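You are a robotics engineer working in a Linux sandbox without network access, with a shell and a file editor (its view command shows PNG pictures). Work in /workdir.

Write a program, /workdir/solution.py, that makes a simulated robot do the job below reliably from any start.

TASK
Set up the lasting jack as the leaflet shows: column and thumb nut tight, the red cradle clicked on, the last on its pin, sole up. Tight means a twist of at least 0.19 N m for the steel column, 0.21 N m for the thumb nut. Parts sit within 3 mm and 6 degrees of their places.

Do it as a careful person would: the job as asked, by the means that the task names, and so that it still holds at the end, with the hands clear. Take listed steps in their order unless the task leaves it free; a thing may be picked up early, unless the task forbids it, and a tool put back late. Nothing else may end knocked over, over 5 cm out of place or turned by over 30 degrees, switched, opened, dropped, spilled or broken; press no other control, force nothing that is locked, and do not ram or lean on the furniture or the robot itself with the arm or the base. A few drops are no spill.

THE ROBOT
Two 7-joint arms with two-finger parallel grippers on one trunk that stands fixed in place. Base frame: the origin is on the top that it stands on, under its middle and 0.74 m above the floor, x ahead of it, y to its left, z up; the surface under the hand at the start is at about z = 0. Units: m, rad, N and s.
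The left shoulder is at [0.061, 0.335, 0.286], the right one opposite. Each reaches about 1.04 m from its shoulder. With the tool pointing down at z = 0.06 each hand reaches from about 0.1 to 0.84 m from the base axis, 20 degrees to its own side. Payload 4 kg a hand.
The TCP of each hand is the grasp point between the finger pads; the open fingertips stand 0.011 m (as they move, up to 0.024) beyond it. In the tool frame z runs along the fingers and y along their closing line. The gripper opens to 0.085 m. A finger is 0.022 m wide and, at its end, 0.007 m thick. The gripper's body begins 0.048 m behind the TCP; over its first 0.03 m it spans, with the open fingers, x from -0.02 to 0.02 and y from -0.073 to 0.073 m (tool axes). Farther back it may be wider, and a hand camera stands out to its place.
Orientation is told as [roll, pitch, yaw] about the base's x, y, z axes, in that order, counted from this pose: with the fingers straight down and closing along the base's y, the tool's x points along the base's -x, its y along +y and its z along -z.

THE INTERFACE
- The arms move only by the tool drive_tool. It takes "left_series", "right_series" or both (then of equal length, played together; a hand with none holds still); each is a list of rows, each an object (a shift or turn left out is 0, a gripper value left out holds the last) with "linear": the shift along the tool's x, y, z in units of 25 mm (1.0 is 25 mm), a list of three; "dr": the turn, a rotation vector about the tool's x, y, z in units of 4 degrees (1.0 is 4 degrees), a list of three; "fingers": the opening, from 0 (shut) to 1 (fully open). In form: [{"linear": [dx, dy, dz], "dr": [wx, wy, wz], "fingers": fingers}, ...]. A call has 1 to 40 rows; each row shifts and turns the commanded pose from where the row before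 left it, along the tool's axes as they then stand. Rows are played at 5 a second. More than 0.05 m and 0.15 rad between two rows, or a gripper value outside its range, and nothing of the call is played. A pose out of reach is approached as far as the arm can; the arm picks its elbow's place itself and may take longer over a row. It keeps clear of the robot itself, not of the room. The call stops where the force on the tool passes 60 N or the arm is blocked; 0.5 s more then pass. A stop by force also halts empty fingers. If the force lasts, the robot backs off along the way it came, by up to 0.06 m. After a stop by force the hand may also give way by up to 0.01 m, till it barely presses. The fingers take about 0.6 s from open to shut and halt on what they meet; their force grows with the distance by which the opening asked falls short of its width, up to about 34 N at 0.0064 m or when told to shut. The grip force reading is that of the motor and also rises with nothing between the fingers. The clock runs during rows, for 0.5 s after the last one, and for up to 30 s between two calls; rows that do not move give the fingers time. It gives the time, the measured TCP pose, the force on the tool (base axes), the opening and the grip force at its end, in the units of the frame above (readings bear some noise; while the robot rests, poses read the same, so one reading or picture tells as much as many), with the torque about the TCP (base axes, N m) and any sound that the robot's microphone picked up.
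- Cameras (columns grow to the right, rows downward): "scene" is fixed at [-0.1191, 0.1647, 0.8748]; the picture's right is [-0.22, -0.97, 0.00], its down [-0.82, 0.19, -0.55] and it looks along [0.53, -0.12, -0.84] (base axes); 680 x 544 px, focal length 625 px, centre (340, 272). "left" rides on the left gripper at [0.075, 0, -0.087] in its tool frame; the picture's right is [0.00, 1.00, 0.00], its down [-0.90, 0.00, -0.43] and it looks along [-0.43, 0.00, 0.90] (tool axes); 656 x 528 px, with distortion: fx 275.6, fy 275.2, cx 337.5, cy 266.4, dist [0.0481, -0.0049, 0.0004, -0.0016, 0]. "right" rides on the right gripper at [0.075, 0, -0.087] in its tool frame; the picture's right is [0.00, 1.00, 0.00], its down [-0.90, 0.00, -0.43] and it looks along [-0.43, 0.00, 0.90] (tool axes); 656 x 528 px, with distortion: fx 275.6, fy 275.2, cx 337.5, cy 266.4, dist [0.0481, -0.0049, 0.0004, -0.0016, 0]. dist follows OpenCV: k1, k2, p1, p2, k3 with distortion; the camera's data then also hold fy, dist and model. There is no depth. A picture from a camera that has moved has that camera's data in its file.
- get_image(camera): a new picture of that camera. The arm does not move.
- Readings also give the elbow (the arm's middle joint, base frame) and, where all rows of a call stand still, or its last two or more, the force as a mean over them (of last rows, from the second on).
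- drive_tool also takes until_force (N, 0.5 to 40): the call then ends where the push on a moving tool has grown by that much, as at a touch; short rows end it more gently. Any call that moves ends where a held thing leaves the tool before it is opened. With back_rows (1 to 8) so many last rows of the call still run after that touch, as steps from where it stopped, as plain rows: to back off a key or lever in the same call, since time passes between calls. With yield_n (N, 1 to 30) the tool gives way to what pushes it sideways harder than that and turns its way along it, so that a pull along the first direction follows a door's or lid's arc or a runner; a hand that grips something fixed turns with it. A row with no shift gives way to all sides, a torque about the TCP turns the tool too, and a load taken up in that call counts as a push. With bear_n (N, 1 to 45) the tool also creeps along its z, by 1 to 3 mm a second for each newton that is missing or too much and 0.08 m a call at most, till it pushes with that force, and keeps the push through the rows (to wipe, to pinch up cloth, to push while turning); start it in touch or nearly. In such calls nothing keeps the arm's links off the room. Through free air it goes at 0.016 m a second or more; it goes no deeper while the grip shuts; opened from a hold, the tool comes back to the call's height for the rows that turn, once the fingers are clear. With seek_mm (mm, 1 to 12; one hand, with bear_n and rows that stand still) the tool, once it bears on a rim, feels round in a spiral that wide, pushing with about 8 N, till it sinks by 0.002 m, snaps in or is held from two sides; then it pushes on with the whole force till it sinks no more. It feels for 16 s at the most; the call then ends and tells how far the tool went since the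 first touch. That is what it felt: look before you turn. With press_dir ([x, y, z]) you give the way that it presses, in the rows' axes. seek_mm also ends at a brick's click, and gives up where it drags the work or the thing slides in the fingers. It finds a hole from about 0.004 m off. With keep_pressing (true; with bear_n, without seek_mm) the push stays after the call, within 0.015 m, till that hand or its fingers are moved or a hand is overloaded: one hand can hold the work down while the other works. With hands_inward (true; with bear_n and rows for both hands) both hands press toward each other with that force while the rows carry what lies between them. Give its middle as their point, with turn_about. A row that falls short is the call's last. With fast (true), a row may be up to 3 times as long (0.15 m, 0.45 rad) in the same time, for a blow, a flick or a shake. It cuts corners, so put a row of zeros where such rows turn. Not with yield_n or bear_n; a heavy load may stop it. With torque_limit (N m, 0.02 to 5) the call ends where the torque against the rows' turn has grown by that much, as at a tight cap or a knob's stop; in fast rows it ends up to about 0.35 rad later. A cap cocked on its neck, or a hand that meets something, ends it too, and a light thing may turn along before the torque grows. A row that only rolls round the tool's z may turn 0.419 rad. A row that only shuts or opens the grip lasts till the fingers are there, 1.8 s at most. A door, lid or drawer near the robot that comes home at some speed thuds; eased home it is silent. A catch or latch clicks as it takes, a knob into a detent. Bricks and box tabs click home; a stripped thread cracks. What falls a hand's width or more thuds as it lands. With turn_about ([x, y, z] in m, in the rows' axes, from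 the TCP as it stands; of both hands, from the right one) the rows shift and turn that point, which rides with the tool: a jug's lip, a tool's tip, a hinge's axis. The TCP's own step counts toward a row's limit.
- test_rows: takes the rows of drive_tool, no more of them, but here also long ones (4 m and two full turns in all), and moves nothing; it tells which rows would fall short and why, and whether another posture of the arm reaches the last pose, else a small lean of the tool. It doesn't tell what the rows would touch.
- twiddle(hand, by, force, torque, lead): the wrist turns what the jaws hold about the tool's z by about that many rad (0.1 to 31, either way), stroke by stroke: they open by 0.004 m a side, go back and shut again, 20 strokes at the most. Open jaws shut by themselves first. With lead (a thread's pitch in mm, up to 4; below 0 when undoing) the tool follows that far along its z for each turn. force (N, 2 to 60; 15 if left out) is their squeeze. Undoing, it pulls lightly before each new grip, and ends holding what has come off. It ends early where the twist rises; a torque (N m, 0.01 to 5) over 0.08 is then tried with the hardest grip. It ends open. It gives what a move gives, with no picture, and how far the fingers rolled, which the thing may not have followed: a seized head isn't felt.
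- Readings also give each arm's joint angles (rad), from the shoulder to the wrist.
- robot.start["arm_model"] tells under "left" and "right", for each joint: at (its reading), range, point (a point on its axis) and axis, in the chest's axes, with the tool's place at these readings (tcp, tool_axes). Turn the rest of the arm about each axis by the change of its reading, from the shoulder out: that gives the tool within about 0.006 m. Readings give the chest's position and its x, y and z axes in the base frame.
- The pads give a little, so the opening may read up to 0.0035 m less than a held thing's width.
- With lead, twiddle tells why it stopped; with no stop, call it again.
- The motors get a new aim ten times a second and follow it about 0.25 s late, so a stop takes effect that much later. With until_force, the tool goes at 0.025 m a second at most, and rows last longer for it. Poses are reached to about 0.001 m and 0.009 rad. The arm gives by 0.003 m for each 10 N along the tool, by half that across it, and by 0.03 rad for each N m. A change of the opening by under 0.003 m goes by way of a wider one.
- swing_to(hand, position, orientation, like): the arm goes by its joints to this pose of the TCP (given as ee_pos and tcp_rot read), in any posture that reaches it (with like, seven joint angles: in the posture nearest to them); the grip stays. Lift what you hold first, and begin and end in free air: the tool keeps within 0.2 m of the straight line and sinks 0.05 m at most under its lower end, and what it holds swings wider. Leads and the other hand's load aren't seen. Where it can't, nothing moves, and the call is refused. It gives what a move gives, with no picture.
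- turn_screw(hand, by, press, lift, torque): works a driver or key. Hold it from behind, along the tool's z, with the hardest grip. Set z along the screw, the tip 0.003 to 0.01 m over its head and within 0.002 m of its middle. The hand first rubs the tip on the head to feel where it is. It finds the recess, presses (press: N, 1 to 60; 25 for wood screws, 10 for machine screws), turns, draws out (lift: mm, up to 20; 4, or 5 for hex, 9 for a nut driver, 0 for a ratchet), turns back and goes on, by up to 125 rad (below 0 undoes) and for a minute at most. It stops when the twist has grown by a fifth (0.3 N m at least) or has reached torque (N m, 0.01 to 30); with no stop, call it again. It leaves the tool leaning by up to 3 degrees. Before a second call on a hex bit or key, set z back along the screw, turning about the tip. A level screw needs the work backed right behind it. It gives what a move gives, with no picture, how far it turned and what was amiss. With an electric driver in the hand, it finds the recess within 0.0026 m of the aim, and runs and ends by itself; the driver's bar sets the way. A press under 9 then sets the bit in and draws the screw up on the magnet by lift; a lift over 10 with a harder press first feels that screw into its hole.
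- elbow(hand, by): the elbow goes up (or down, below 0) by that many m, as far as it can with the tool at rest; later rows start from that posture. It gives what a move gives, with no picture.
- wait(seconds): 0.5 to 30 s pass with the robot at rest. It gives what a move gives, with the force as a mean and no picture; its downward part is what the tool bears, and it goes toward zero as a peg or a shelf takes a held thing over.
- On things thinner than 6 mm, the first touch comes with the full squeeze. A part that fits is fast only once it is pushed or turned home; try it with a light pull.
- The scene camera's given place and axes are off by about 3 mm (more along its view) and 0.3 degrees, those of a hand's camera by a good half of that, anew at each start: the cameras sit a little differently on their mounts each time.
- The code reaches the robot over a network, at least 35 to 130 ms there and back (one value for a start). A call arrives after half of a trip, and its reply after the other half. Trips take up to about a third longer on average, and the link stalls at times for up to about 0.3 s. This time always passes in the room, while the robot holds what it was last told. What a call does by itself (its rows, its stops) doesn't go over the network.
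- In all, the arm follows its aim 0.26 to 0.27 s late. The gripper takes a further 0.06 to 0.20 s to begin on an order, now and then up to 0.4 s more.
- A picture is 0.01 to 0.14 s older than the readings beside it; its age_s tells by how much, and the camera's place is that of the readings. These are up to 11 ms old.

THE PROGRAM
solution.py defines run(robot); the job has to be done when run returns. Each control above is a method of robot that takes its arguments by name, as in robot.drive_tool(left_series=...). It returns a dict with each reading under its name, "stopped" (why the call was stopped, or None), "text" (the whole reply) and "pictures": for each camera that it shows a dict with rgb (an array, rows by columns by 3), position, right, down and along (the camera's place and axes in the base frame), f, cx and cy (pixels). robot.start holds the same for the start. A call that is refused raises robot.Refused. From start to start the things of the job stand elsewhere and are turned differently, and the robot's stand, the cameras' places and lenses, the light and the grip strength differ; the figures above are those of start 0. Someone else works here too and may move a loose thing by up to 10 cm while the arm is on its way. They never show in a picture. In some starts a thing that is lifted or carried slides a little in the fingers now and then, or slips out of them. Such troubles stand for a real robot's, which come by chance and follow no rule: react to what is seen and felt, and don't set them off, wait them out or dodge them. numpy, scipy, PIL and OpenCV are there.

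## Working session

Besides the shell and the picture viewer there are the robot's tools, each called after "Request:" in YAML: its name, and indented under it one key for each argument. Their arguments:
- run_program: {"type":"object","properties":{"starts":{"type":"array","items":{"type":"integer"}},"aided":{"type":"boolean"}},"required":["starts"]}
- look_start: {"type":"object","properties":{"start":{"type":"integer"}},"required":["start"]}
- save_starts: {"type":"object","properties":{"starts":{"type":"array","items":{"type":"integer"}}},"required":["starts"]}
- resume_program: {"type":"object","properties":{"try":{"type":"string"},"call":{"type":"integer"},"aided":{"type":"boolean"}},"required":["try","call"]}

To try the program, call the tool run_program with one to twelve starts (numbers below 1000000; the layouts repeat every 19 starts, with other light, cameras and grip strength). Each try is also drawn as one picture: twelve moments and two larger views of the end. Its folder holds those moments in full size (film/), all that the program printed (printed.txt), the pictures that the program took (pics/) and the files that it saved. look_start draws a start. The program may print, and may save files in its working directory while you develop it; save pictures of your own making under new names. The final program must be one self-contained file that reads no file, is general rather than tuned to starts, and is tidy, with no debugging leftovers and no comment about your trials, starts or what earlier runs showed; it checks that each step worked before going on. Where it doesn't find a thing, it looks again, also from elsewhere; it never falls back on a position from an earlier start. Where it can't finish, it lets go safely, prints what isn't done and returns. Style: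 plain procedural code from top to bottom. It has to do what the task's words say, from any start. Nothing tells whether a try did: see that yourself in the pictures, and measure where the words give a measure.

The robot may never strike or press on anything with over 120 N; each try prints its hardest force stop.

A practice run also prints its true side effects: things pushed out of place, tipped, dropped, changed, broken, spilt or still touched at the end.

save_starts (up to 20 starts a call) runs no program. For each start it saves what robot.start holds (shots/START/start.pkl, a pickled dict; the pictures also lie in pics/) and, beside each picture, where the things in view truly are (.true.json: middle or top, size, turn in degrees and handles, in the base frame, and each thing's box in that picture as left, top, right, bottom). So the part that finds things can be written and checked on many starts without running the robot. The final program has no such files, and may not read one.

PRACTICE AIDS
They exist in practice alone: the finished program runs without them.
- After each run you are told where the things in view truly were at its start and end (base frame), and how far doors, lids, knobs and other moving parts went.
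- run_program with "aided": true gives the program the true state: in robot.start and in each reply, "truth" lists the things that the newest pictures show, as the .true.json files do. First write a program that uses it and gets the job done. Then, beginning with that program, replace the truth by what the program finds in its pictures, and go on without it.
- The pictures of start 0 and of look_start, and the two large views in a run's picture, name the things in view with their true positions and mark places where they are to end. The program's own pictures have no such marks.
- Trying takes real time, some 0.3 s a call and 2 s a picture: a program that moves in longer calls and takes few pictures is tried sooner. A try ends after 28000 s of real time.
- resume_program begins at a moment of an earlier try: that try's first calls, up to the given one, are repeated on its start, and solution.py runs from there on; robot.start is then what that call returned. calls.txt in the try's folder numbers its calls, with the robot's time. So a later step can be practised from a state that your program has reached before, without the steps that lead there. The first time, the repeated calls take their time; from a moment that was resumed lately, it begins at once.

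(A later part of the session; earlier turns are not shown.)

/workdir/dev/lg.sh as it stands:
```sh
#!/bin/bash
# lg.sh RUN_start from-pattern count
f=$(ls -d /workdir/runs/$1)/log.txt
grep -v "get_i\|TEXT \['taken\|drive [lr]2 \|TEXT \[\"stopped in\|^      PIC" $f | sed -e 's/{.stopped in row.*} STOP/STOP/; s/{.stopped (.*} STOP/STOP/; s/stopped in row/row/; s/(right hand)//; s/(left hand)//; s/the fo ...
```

View /workdir/runs/015_start0/film.png

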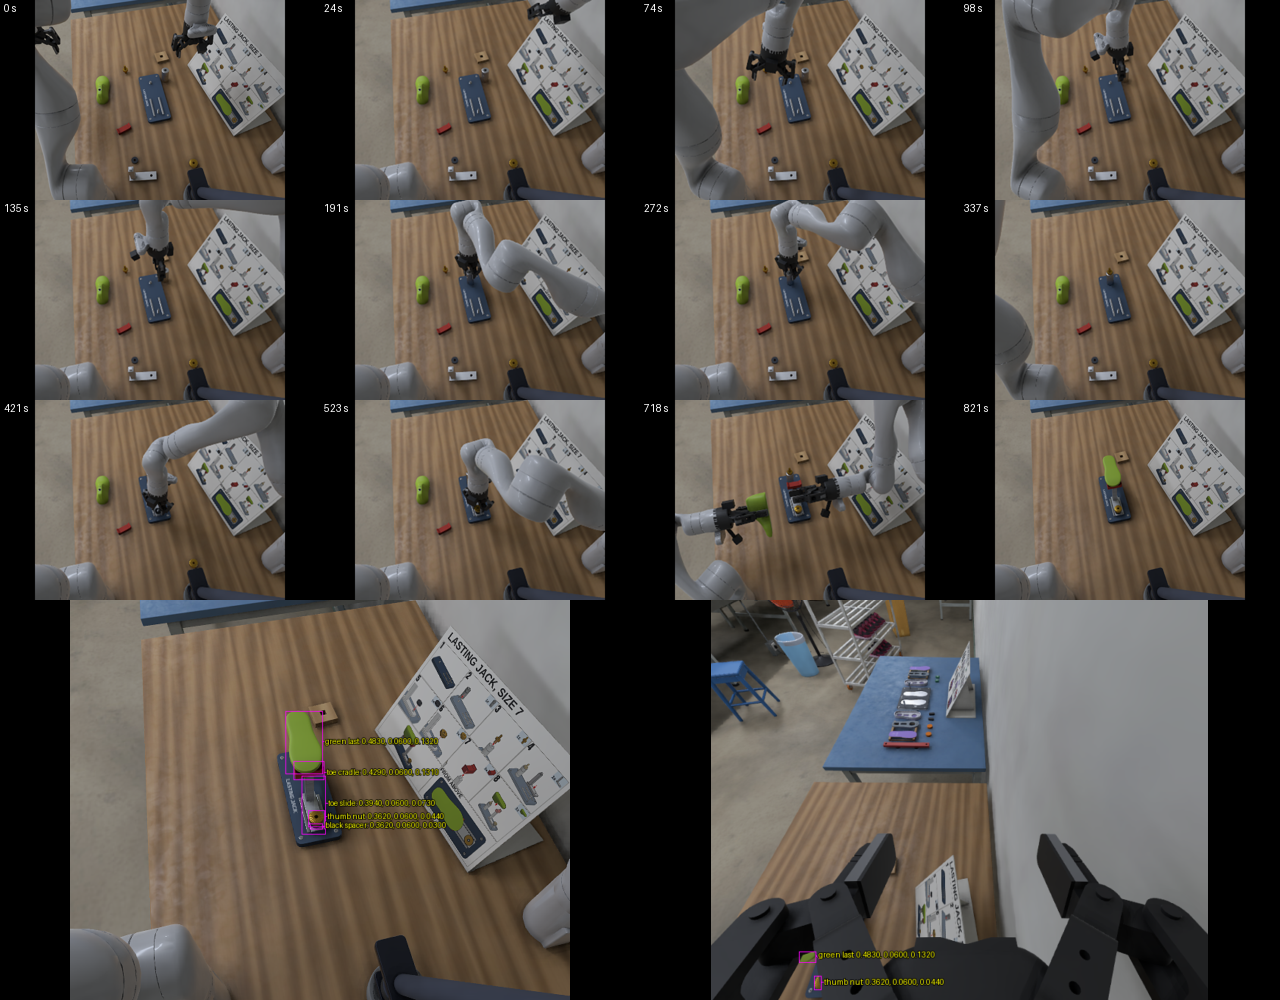

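```bash
cd /workdir; tail -qn1 runs/015_*/log.txt; dev/lg.sh 015_start0 "> screw_down" 62 175
```

```text
END 820.9 cpu 59.497314492
END 904.9 cpu 68.304437565
END 819.5 cpu 93.822427514
END 843.5 cpu 66.635385986
END 1195.5 cpu 121.952611444
END 837.4 cpu 60.771845523
END 851.7 cpu 67.299105081
END 1043.7 cpu 71.879572856
> screw_down 2.09
   #71 186.9 drive r4 p[525.8 60.6 92.4] r[0.0 -0.1 -105.0] F[0.3,-0.1,-0.5] T[-0.02,0.01,-0.01] w47.2 g0   
   #72 188.3 drive r4 p[525.5 59.6 92.6] r[0.1 -0.1 -105.0] F[0.7,0.3,-0.1] T[0.03,-0.01,0.0] w47.2 g0   
   #73 191.3 drive r8 p[525.0 59.8 92.1] r[-0.1 -0.2 135.0] F[-0.9,-0.8,0.4] T[0.24,-0.13,-0.05] w32.8 g34 {'torque_limit': 0.27}  
   #74 194.2 drive r9 p[525.3 60.0 92.0] r[-0.1 -0.2 -105.1] F[0.2,-0.8,-0.7] T[-0.03,0.01,-0.04] w47.3 g0   
   #75 195.6 drive r4 p[525.3 59.9 92.2] r[-0.1 0.3 -105.2] F[0.0,0.2,0.0] T[0.04,-0.01,0.03] w47.3 g0   
   #76 198.5 drive r8 p[525.3 59.7 91.6] r[-0.3 -0.4 134.8] F[-2.5,-2.7,0.4] T[0.11,0.02,-0.03] w32.5 g34 {'torque_limit': 0.27}  
   #77 201.4 drive r9 p[525.4 60.6 91.1] r[0.0 0.1 -104.6] F[0.2,0.8,0.0] T[0.01,0.03,0.01] w47.6 g0   
   #78 202.8 drive r4 p[525.1 59.6 91.3] r[0.0 0.1 -105.2] F[1.1,0.8,-0.1] T[0.0,0.03,-0.01] w47.6 g0   
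   #79 205.7 drive r8 p[525.0 59.8 90.6] r[-0.2 -0.1 134.5] F[-1.5,-2.4,0.0] T[-0.07,0.1,0.02] w32.6 g34 {'torque_limit': 0.27}  
   #80 208.6 drive r9 p[524.9 59.7 89.1] r[-0.3 0.0 -104.8] F[0.5,0.3,-0.1] T[0.0,0.01,-0.01] w47.1 g0   
   #81 210.0 drive r4 p[525.2 60.6 91.7] r[0.2 0.0 -104.8] F[0.3,-0.1,-0.7] T[-0.02,0.01,-0.02] w47.1 g0   
   #82 212.9 drive r8 p[525.4 59.2 91.0] r[-0.3 -0.1 134.6] F[-3.1,-3.9,1.6] T[0.02,0.1,-0.01] w32.8 g34 {'torque_limit': 0.27}  
   #83 216.2 drive r9 p[525.2 60.2 89.7] r[0.1 0.1 -104.6] F[-0.6,-0.1,-0.4] T[-0.02,0.0,0.05] w47.3 g0   
   #84 217.7 drive r4 p[525.0 60.1 90.8] r[0.1 0.1 -105.1] F[0.7,0.5,0.4] T[-0.01,0.0,0.0] w47.3 g0   
   #85 220.5 drive r8 p[525.3 59.4 89.9] r[-0.2 0.0 134.5] F[-3.1,-3.2,0.8] T[0.12,0.03,-0.01] w32.6 g33 {'torque_limit': 0.27}  
   #86 223.8 drive r9 p[525.7 60.6 89.6] r[0.1 -0.1 -104.4] F[-0.1,-0.1,0.5] T[0.0,0.0,0.0] w46.9 g0   
   #87 225.3 drive r4 p[525.3 59.6 89.7] r[0.1 -0.1 -105.0] F[-0.1,-1.1,0.0] T[0.01,0.01,0.01] w46.9 g0   
   #88 228.1 drive r8 p[524.9 60.0 88.7] r[-0.2 -0.1 134.7] F[-1.5,-0.8,0.4] T[0.19,0.01,-0.05] w32.6 g33 {'torque_limit': 0.27}  
   #89 230.9 drive r9 p[524.8 60.4 88.3] r[0.2 0.2 -105.0] F[-0.5,-0.4,0.0] T[-0.01,0.02,0.03] w47.1 g0   
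   #90 232.3 drive r4 p[525.7 60.0 89.3] r[-0.3 0.1 -105.0] F[0.2,-0.4,0.4] T[0.01,0.04,0.0] w47.1 g0   
   #91 234.9 drive r8 p[525.2 59.5 89.0] r[-0.1 -0.3 134.6] F[-2.4,-1.4,2.3] T[0.07,0.09,0.03] w32.8 g33 {'torque_limit': 0.27}  
   #92 237.9 drive r9 p[525.7 60.3 87.9] r[-0.4 0.0 -104.3] F[0.9,0.7,-0.4] T[-0.02,0.02,-0.01] w47.3 g0   
   #93 239.3 drive r4 p[524.8 59.9 88.4] r[0.4 -0.1 -105.3] F[-0.3,0.6,-0.5] T[0.01,0.0,0.01] w47.3 g0   
   #94 242.1 drive r8 p[525.1 59.6 88.1] r[-0.2 0.2 134.7] F[-1.9,-2.3,2.3] T[0.1,0.04,-0.04] w33.0 g34 {'torque_limit': 0.27}  
   #95 245.2 drive r9 p[525.1 59.1 87.0] r[0.2 -0.1 -104.7] F[0.0,-1.1,-0.3] T[-0.02,0.03,0.02] w47.4 g0   
   #96 246.6 drive r4 p[524.6 60.8 88.8] r[0.3 -0.1 -105.3] F[0.4,0.7,-0.6] T[-0.01,0.01,0.01] w47.4 g0   
   #97 249.5 drive r8 p[525.6 59.3 88.0] r[-0.1 0.2 134.1] F[-1.5,-5.5,2.5] T[0.14,0.01,-0.03] w32.6 g34 {'torque_limit': 0.27}  
   #98 253.0 drive r9 p[525.2 61.4 87.8] r[0.1 -0.1 -104.3] F[0.0,0.4,-0.2] T[0.03,0.01,0.05] w47.2 g0   
   #99 254.4 drive r4 p[525.2 60.0 86.6] r[0.1 -0.1 -105.1] F[0.2,0.0,-0.6] T[0.0,0.01,-0.01] w47.2 g0   
   #100 257.3 drive r8 p[525.2 59.6 85.9] r[-0.2 -0.3 134.8] F[-1.2,-1.6,0.6] T[0.15,-0.17,-0.03] w32.9 g34 {'torque_limit': 0.27}  
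   #101 260.2 drive r9 p[525.3 59.4 85.2] r[0.1 0.1 -104.9] F[-0.4,-0.5,0.3] T[-0.02,-0.01,0.02] w47.3 g0   
   #102 261.7 drive r4 p[525.5 60.4 87.4] r[0.1 0.1 -105.0] F[0.4,-0.1,-0.1] T[0.0,-0.01,-0.01] w47.3 g0   
   #103 264.3 drive r8 p[525.6 59.1 87.0] r[-0.2 -0.2 134.2] F[-1.7,-3.7,2.2] T[0.17,-0.06,0.06] w33.1 g34 {'torque_limit': 0.27}  
   #104 267.2 drive r9 p[525.7 60.9 85.7] r[-0.2 0.2 -104.5] F[0.2,0.0,0.1] T[0.0,0.0,-0.01] w47.0 g0   
   #105 268.7 drive r4 p[524.8 60.3 86.2] r[-0.2 -0.3 -104.5] F[0.1,0.0,0.1] T[0.03,0.01,0.02] w47.0 g0   
   #106 271.5 drive r8 p[524.5 60.5 85.5] r[0.1 -0.1 135.3] F[-2.2,-1.1,2.6] T[0.05,0.0,-0.04] w32.6 g32 {'torque_limit': 0.27}  
   #107 274.3 drive r9 p[525.1 59.9 85.0] r[-0.2 -0.2 -105.0] F[-0.7,0.2,-0.2] T[0.01,-0.01,0.01] w46.8 g0   
   #108 275.7 drive r4 p[524.8 60.1 86.1] r[0.3 -0.2 -105.1] F[-0.4,-0.4,0.2] T[-0.01,0.01,0.0] w46.8 g0   
   #109 277.1 drive r8 p[524.8 59.7 86.0] r[0.2 -0.2 -111.9] F[0.6,0.6,-0.1] T[0.0,-0.03,-0.34] w32.0 g33 {'torque_limit': 0.27} STOP row 3 : the torque grew by the amount ask
      TEXT ['row 3 : the torque grew by the amount asked; the commanded pose is now the measured one']
   #110 278.7 drive r4 p[525.0 59.2 85.6] r[0.3 -0.2 -104.1] F[0.0,0.9,-1.0] T[0.0,0.02,0.0] w47.8 g0   
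   #111 280.1 drive r4 p[525.1 60.5 85.8] r[-0.2 -0.2 -105.2] F[0.4,0.4,0.0] T[0.0,0.03,0.03] w47.8 g0   
   #112 282.1 drive r14 p[525.3 60.8 85.9] r[-0.2 -0.1 -111.2] F[0.0,1.3,0.6] T[-0.02,0.0,-0.2] w32.3 g34 {'torque_limit': 0.27} STOP row 4 : the torque grew by the amount ask
      TEXT ['row 4 : the torque grew by the amount asked; the commanded pose is now the measured one']
< screw_down True off seat [0.7 0.5 3.0] cpu 0.2
   #113 283.5 drive r3 p[525.3 60.8 85.8] r[-0.2 -0.1 -110.7] F[-0.6,0.1,-0.2] T[0.01,0.02,0.0] w47.9 g0   
   #114 285.7 drive r8 p[525.3 60.7 175.2] r[-0.2 -0.1 -110.7] F[-0.2,-0.1,0.1] T[-0.01,0.01,-0.01] w47.9 g0   
   #115 287.3 drive r3 p[525.3 60.7 175.1] r[-0.2 -0.1 -110.7] F[1.1,-0.4,0.9] T[0.02,-0.01,0.01] w84.9 g0   
< on_its_way column 0.67 off seat [0.5 1.1 1.6] | err [0.1 0.7 0.6] true tilt 0 yaw 83.0 cpu 0.1
< fit column cpu 2.8
> fit =========== pin
< plan_for pin pin [] left w9 tilt 0 q [ 0.285  0.802 -0.     1.177  0.     1.163 -0.024] cpu 0.7
> pick_up left pin [626.7 162.3 -0.0] tilt 0.0 yaw 0.0
   #118 291.5 swing r p[583.9 -49.7 348.2] r[11.5 12.9 -129.0] F[-0.6,0.3,-0.1] T[-0.01,0.0,0.0] w84.9 g0   
   #119 293.6 swing r p[572.1 -187.2 530.8] r[15.2 33.4 -148.9] F[-0.7,0.0,0.0] T[-0.03,0.01,0.0] w84.9 g0   
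   #120 295.5 swing r p[466.9 -329.0 701.5] r[-0.2 59.9 -180.0] F[-0.3,-0.5,0.7] T[-0.01,-0.01,0.01] w84.9 g0   
   #121 297.8 swing l p[625.4 246.5 450.6] r[0.4 29.9 172.6] F[-0.1,0.1,0.2] T[-0.01,-0.04,0.02] w85.1 g0   
   #122 300.0 swing l p[626.9 162.1 144.6] r[0.1 -0.1 164.8] F[-0.2,0.1,0.3] T[0.01,0.03,0.01] w85.1 g0   
  fit pin 0.57 moved [-0.2 -0.1 -0.0] 0.0  | err [0.5 0.2 -0.0] true tilt 0 yaw -67.0
   #125 303.4 drive l3 p[626.9 162.2 144.6] r[0.1 0.0 164.9] F[0.6,-0.2,1.2] T[-0.02,-0.01,0.0] w22.7 g0   
   #126 306.8 drive l6 p[626.8 162.1 88.5] r[0.1 0.0 164.9] F[0.1,-0.4,-0.2] T[0.03,0.01,-0.01] w22.7 g0 {'until_force': 6}  
   #127 309.4 drive l5 p[625.7 162.9 54.5] r[-0.2 0.0 165.3] F[-0.6,-0.2,0.6] T[-0.03,0.02,0.04] w22.7 g0 {'until_force': 6}  
```

```bash
cd /workdir; dev/lg.sh 015_start10 "=========== slide" 75 200
```

```text
> fit =========== slide
< plan_for slide slide [] left w18 tilt 0 q [ 1.068  0.654 -0.     1.295  0.     1.192 -0.173] cpu 0.2
> pick_up left slide [301.3 -123.7 0.0] tilt 0.0 yaw 128.7
   #143 332.8 swing r p[491.5 -13.9 461.1] r[-16.4 17.9 -174.3] F[-0.5,0.1,0.0] T[-0.01,0.0,-0.02] w85.1 g0   
   #144 335.1 swing r p[466.8 -328.8 702.0] r[-0.4 59.6 179.7] F[-0.1,0.3,0.0] T[0.01,0.03,0.05] w85.1 g0   
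   #145 337.5 swing l p[525.1 52.7 460.7] r[2.5 29.7 155.0] F[-0.5,-0.2,-0.6] T[-0.02,0.0,0.0] w85.3 g0   
   #146 339.7 swing l p[322.5 -151.2 192.5] r[-0.1 -0.3 128.5] F[-0.5,0.0,-0.1] T[-0.03,-0.03,0.01] w85.3 g0   
  fit slide 0.73 moved [-0.2 0.2 -0.0] 0.1  | err [-0.9 0.5 -0.5] true tilt 0 yaw 129.0
   #149 342.9 drive l3 p[323.0 -151.3 193.8] r[-0.1 0.0 128.7] F[0.1,0.1,0.0] T[0.0,0.02,-0.03] w31.6 g0   
   #150 346.3 drive l6 p[323.5 -149.9 138.7] r[-0.1 0.0 128.7] F[0.1,1.2,-0.6] T[0.01,0.01,-0.01] w31.6 g0 {'until_force': 6}  
   #151 347.7 drive l4 p[322.5 -151.7 138.9] r[-0.1 0.0 128.7] F[-0.9,0.6,0.2] T[-0.03,0.0,0.01] w31.6 g0 {'until_force': 6}  
   #152 349.1 drive l4 p[323.3 -150.7 139.0] r[0.4 0.1 129.2] F[0.0,0.7,0.3] T[-0.06,0.02,-0.02] w31.6 g0 {'until_force': 6}  
   #153 350.6 drive l4 p[322.9 -150.8 138.8] r[-0.1 0.0 128.7] F[0.0,-0.6,0.3] T[-0.01,0.01,-0.01] w31.6 g0 {'until_force': 6}  
   #154 353.2 drive l5 p[322.9 -150.9 104.3] r[-0.1 0.0 128.7] F[-0.2,-0.5,-0.4] T[0.05,0.0,-0.03] w31.6 g0 {'until_force': 6}  
   #155 354.9 drive l3 p[322.9 -150.9 104.3] r[0.0 0.0 128.7] F[1.0,-0.9,-0.1] T[-0.02,0.02,-0.01] w17.8 g22   
< close_on slide w 17.8 [301.1 -123.5 -0.0] tilt 0.0 yaw 128.8 | err [-0.9 0.5 -0.5] true tilt 0 yaw 129.0 cpu 0.0
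   #156 357.7 drive l6 p[321.5 -150.8 143.5] r[-0.1 0.0 128.7] F[0.2,-0.4,-1.3] T[-0.01,-0.02,-0.02] w17.8 g22 {'until_force': 14}  
< pick_up slide missing [] cpu 0.5
   #157 362.3 swing l p[258.6 -44.8 182.8] r[0.1 0.1 -160.9] F[0.7,-0.2,-1.9] T[0.02,-0.03,0.0] w17.8 g22   
   #158 366.7 swing l p[189.6 78.7 189.5] r[0.0 0.1 -90.2] F[-0.8,-1.0,-2.4] T[0.03,-0.02,0.04] w17.8 g22   
> insert left [189.7 43.7 16.0] tilt 0.0 yaw -90.0
> check_grasp left slide
  fit slide 0.63 moved [0.1 5.1 14.9] 4.9  | err [0.2 1.8 12.8] true tilt 0 yaw -90.0
< check_grasp part moved in tool axes [5.1 0.1 -14.8] [0.9 -4.8 0.2] | err [0.2 1.8 12.8] true tilt 0 yaw -90.0 -> [190.1 51.7 98.5] tilt 5.0 yaw -90.1 cpu 0.3
   #161 371.5 drive l6 p[191.0 78.5 138.6] r[-0.8 -5.4 -90.1] F[0.0,0.0,-0.4] T[-0.09,0.03,0.03] w17.8 g22 {'until_force': 6}  
   #162 372.7 drive l4 p[190.3 79.5 137.9] r[-1.0 -4.3 -90.1] F[0.4,-0.7,-1.8] T[0.01,0.0,0.01] w17.8 g22 {'until_force': 6} STOP row 3 : FORCE
   #163 373.7 drive l16 p[190.6 79.4 138.1] r[-0.9 -4.4 -90.1] F[0.0,-0.5,-1.1] T[0.05,0.02,0.0] w17.8 g22 {'until_force': 4} STOP row 2 : FORCE
   #164 379.0 drive l10 p[191.7 93.8 114.7] r[-0.8 -7.9 -90.4] F[0.4,-0.6,-1.4] T[0.05,-0.04,0.0] w17.8 g21 {'bear_n': 10,'seek_mm': 3,'press_dir': [0.07692393372001735,0.015951910795540696,0.99690934
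      TEXT ['the left tool went since the first touch: [0.0009,0.0137,-0.0219]','row 10 : it sank and bears again,or is held from two sides; the commanded pose is now the measured one']
> check_grasp left slide
  fit slide 0.20 moved [0.1 4.0 2.9] 2.8  | err [-0.2 13.0 -1.9] true tilt 30 yaw -90.0
< check_grasp part moved in tool axes [0.0 0.0 0.0] [0.0 0.0 0.0] | err [-0.4 7.8 -5.5] true tilt 30 yaw -90.0 -> [190.7 54.8 28.0] tilt 3.1 yaw -90.2 cpu 0.2
   #167 383.4 drive l6 p[191.3 94.0 156.1] r[-0.8 -7.9 -90.4] F[-0.6,0.1,-1.4] T[0.06,-0.03,0.02] w17.8 g22 {'until_force': 14}  
> check_grasp left slide
  fit slide 0.52 moved [0.6 11.5 18.8] 0.6  | err [0.1 19.2 13.0] true tilt 30 yaw -90.0
< check_grasp part moved in tool axes [8.9 0.2 -20.2] [-0.5 -0.2 0.1] | err [0.1 19.2 13.0] true tilt 30 yaw -90.0 -> [190.7 66.3 88.6] tilt 2.9 yaw -90.2 cpu 0.4
   #170 387.4 drive l6 p[190.2 73.2 126.7] r[-0.4 -5.5 -90.4] F[0.3,-0.3,-2.0] T[0.03,0.01,0.01] w17.8 g22 {'until_force': 6} STOP row 3 : FORCE
   #171 393.4 drive l10 p[189.4 92.0 100.4] r[-0.4 -11.8 -89.7] F[-0.3,-1.4,-1.9] T[0.08,0.04,0.0] w17.8 g22 {'bear_n': 10,'seek_mm': 5,'press_dir': [0.09585261193281702,0.006967711861693607,0.9953711
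      TEXT ['the left tool went since the first touch: [-0.0006,0.018,-0.0249]','row 10 : it sank and bears again,or is held from two sides; the commanded pose is now the measured one']
> check_grasp left slide
  fit slide 0.14 moved [0.1 3.8 0.1] 3.5  | err [0.0 22.0 -0.5] true tilt 50 yaw -90.0
< check_grasp part moved in tool axes [0.0 0.0 0.0] [0.0 0.0 0.0] | err [-0.1 16.6 -1.5] true tilt 50 yaw -90.0 -> [190.0 59.9 34.4] tilt 6.8 yaw -89.4 cpu 0.2
   #174 397.5 drive l5 p[189.6 92.4 137.9] r[-0.3 -11.8 -89.7] F[0.2,-0.7,-1.3] T[0.1,0.01,0.02] w17.8 g22 {'until_force': 14}  
> check_grasp left slide
  fit slide 0.51 moved [-0.0 3.5 7.1] 3.3  | err [-0.1 18.9 4.7] true tilt 50 yaw -90.0
< check_grasp part moved in tool axes [2.0 -0.0 -7.7] [-0.0 -3.3 -0.1] | err [-0.1 18.9 4.7] true tilt 50 yaw -90.0 -> [190.1 65.5 78.3] tilt 3.5 yaw -89.6 cpu 0.2
   #177 400.9 drive l5 p[188.5 75.4 118.3] r[-0.3 -9.7 -90.1] F[-0.9,0.6,-1.8] T[0.06,0.02,-0.02] w17.8 g22 {'until_force': 6} STOP row 2 : FORCE
   #178 409.5 drive l10 p[190.4 91.0 97.8] r[-0.1 -14.2 -89.3] F[0.7,2.8,-0.1] T[0.08,0.01,-0.02] w17.8 g22 {'bear_n': 10,'seek_mm': 7,'press_dir': [0.1681966798731831,0.004928746745685789,0.985741134
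      TEXT ['the left tool went since the first touch: [0.0015,0.0144,-0.0189]']
> check_grasp left slide
  fit slide 0.20 moved [-0.1 1.0 -14.6] 0.5  | err [-0.4 18.7 -14.3] true tilt 56 yaw -90.0
< check_grasp part moved in tool axes [0.0 0.0 0.0] [0.0 0.0 0.0] | err [-0.1 17.5 0.3] true tilt 56 yaw -90.0 -> [191.2 62.1 39.0] tilt 5.5 yaw -89.2 cpu 0.3
   #181 413.5 drive l5 p[190.1 91.7 129.2] r[0.2 -14.4 -89.3] F[0.9,-0.3,-2.5] T[0.07,-0.01,0.02] w17.8 g22 {'until_force': 14}  
!! insert TROUBLE the slide did not go onto its place
!! fit TROUBLE the slide did not go onto its place
> free_hands 
> put_down left
   #182 416.0 swing l p[261.1 43.3 119.4] r[-2.6 -12.5 -87.7] F[0.5,-0.3,-2.5] T[0.07,0.01,0.01] w17.8 g22   
   #183 417.8 swing l p[339.9 5.3 100.8] r[-0.4 -8.5 -90.0] F[-0.3,0.6,-2.1] T[0.09,0.02,-0.01] w17.8 g22   
> check_grasp left slide
  fit slide 0.08 moved [-0.1 -0.8 -7.2] 0.5  | err [-0.4 16.7 -5.1] true tilt 50 yaw -90.0
< check_grasp part moved in tool axes [0.0 0.0 0.0] [0.0 0.0 0.0] | err [-0.2 17.3 2.0] true tilt 50 yaw -90.0 -> [339.8 -17.7 39.5] tilt 0.0 yaw -89.9 cpu 0.3
   #186 421.0 drive l5 p[340.8 4.6 81.6] r[-0.4 -8.3 -90.0] F[-0.2,0.5,-1.5] T[0.08,-0.02,-0.01] w17.8 g22 {'until_force': 6} STOP row 2 : FORCE
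   #187 422.6 drive l3 p[340.6 4.8 81.3] r[-0.4 -8.3 -90.0] F[0.6,0.5,-0.4] T[0.0,0.01,0.0] w32.4 g0   
   #188 424.9 drive l8 p[340.6 17.8 170.1] r[-0.4 -8.3 -90.0] F[0.2,-0.5,0.1] T[0.0,0.0,0.02] w32.4 g0   
< put_down  cpu 0.8
< free_hands  cpu 0.8
> fit =========== slide
< plan_for slide slide [] left w18 tilt 0 q [ 0.838  0.385  0.001  1.766 -0.001  0.991 -2.407] cpu 0.2
> pick_up left slide [340.9 -18.6 0.0] tilt 0.0 yaw -90.0
   #189 427.0 drive l3 p[340.5 17.9 169.9] r[-0.4 -8.3 -90.0] F[0.7,-0.2,0.6] T[-0.02,0.01,0.0] w85.3 g0   
   #190 428.5 swing l p[341.1 16.1 193.6] r[-0.2 -0.1 -89.9] F[-0.4,0.4,0.0] T[-0.01,-0.01,0.03] w85.3 g0   
  fit slide 0.32 moved [-0.5 -3.4 -0.0] 3.2  | err [1.4 -51.0 9.5] true tilt 94 yaw 90.0
   #193 432.0 drive l3 p[341.0 16.1 193.5] r[-0.2 -0.1 -89.9] F[0.3,0.4,-0.1] T[-0.01,0.01,-0.01] w32.4 g0   
   #194 435.4 drive l6 p[339.4 13.3 139.6] r[0.1 0.1 -87.0] F[0.2,-0.2,0.0] T[0.0,0.03,0.05] w32.4 g0 {'until_force': 6}  
   #195 438.1 drive l5 p[339.6 13.5 104.2] r[0.1 0.1 -86.5] F[0.2,-0.2,-0.2] T[0.03,-0.02,-0.02] w32.4 g0 {'until_force': 6}  
```

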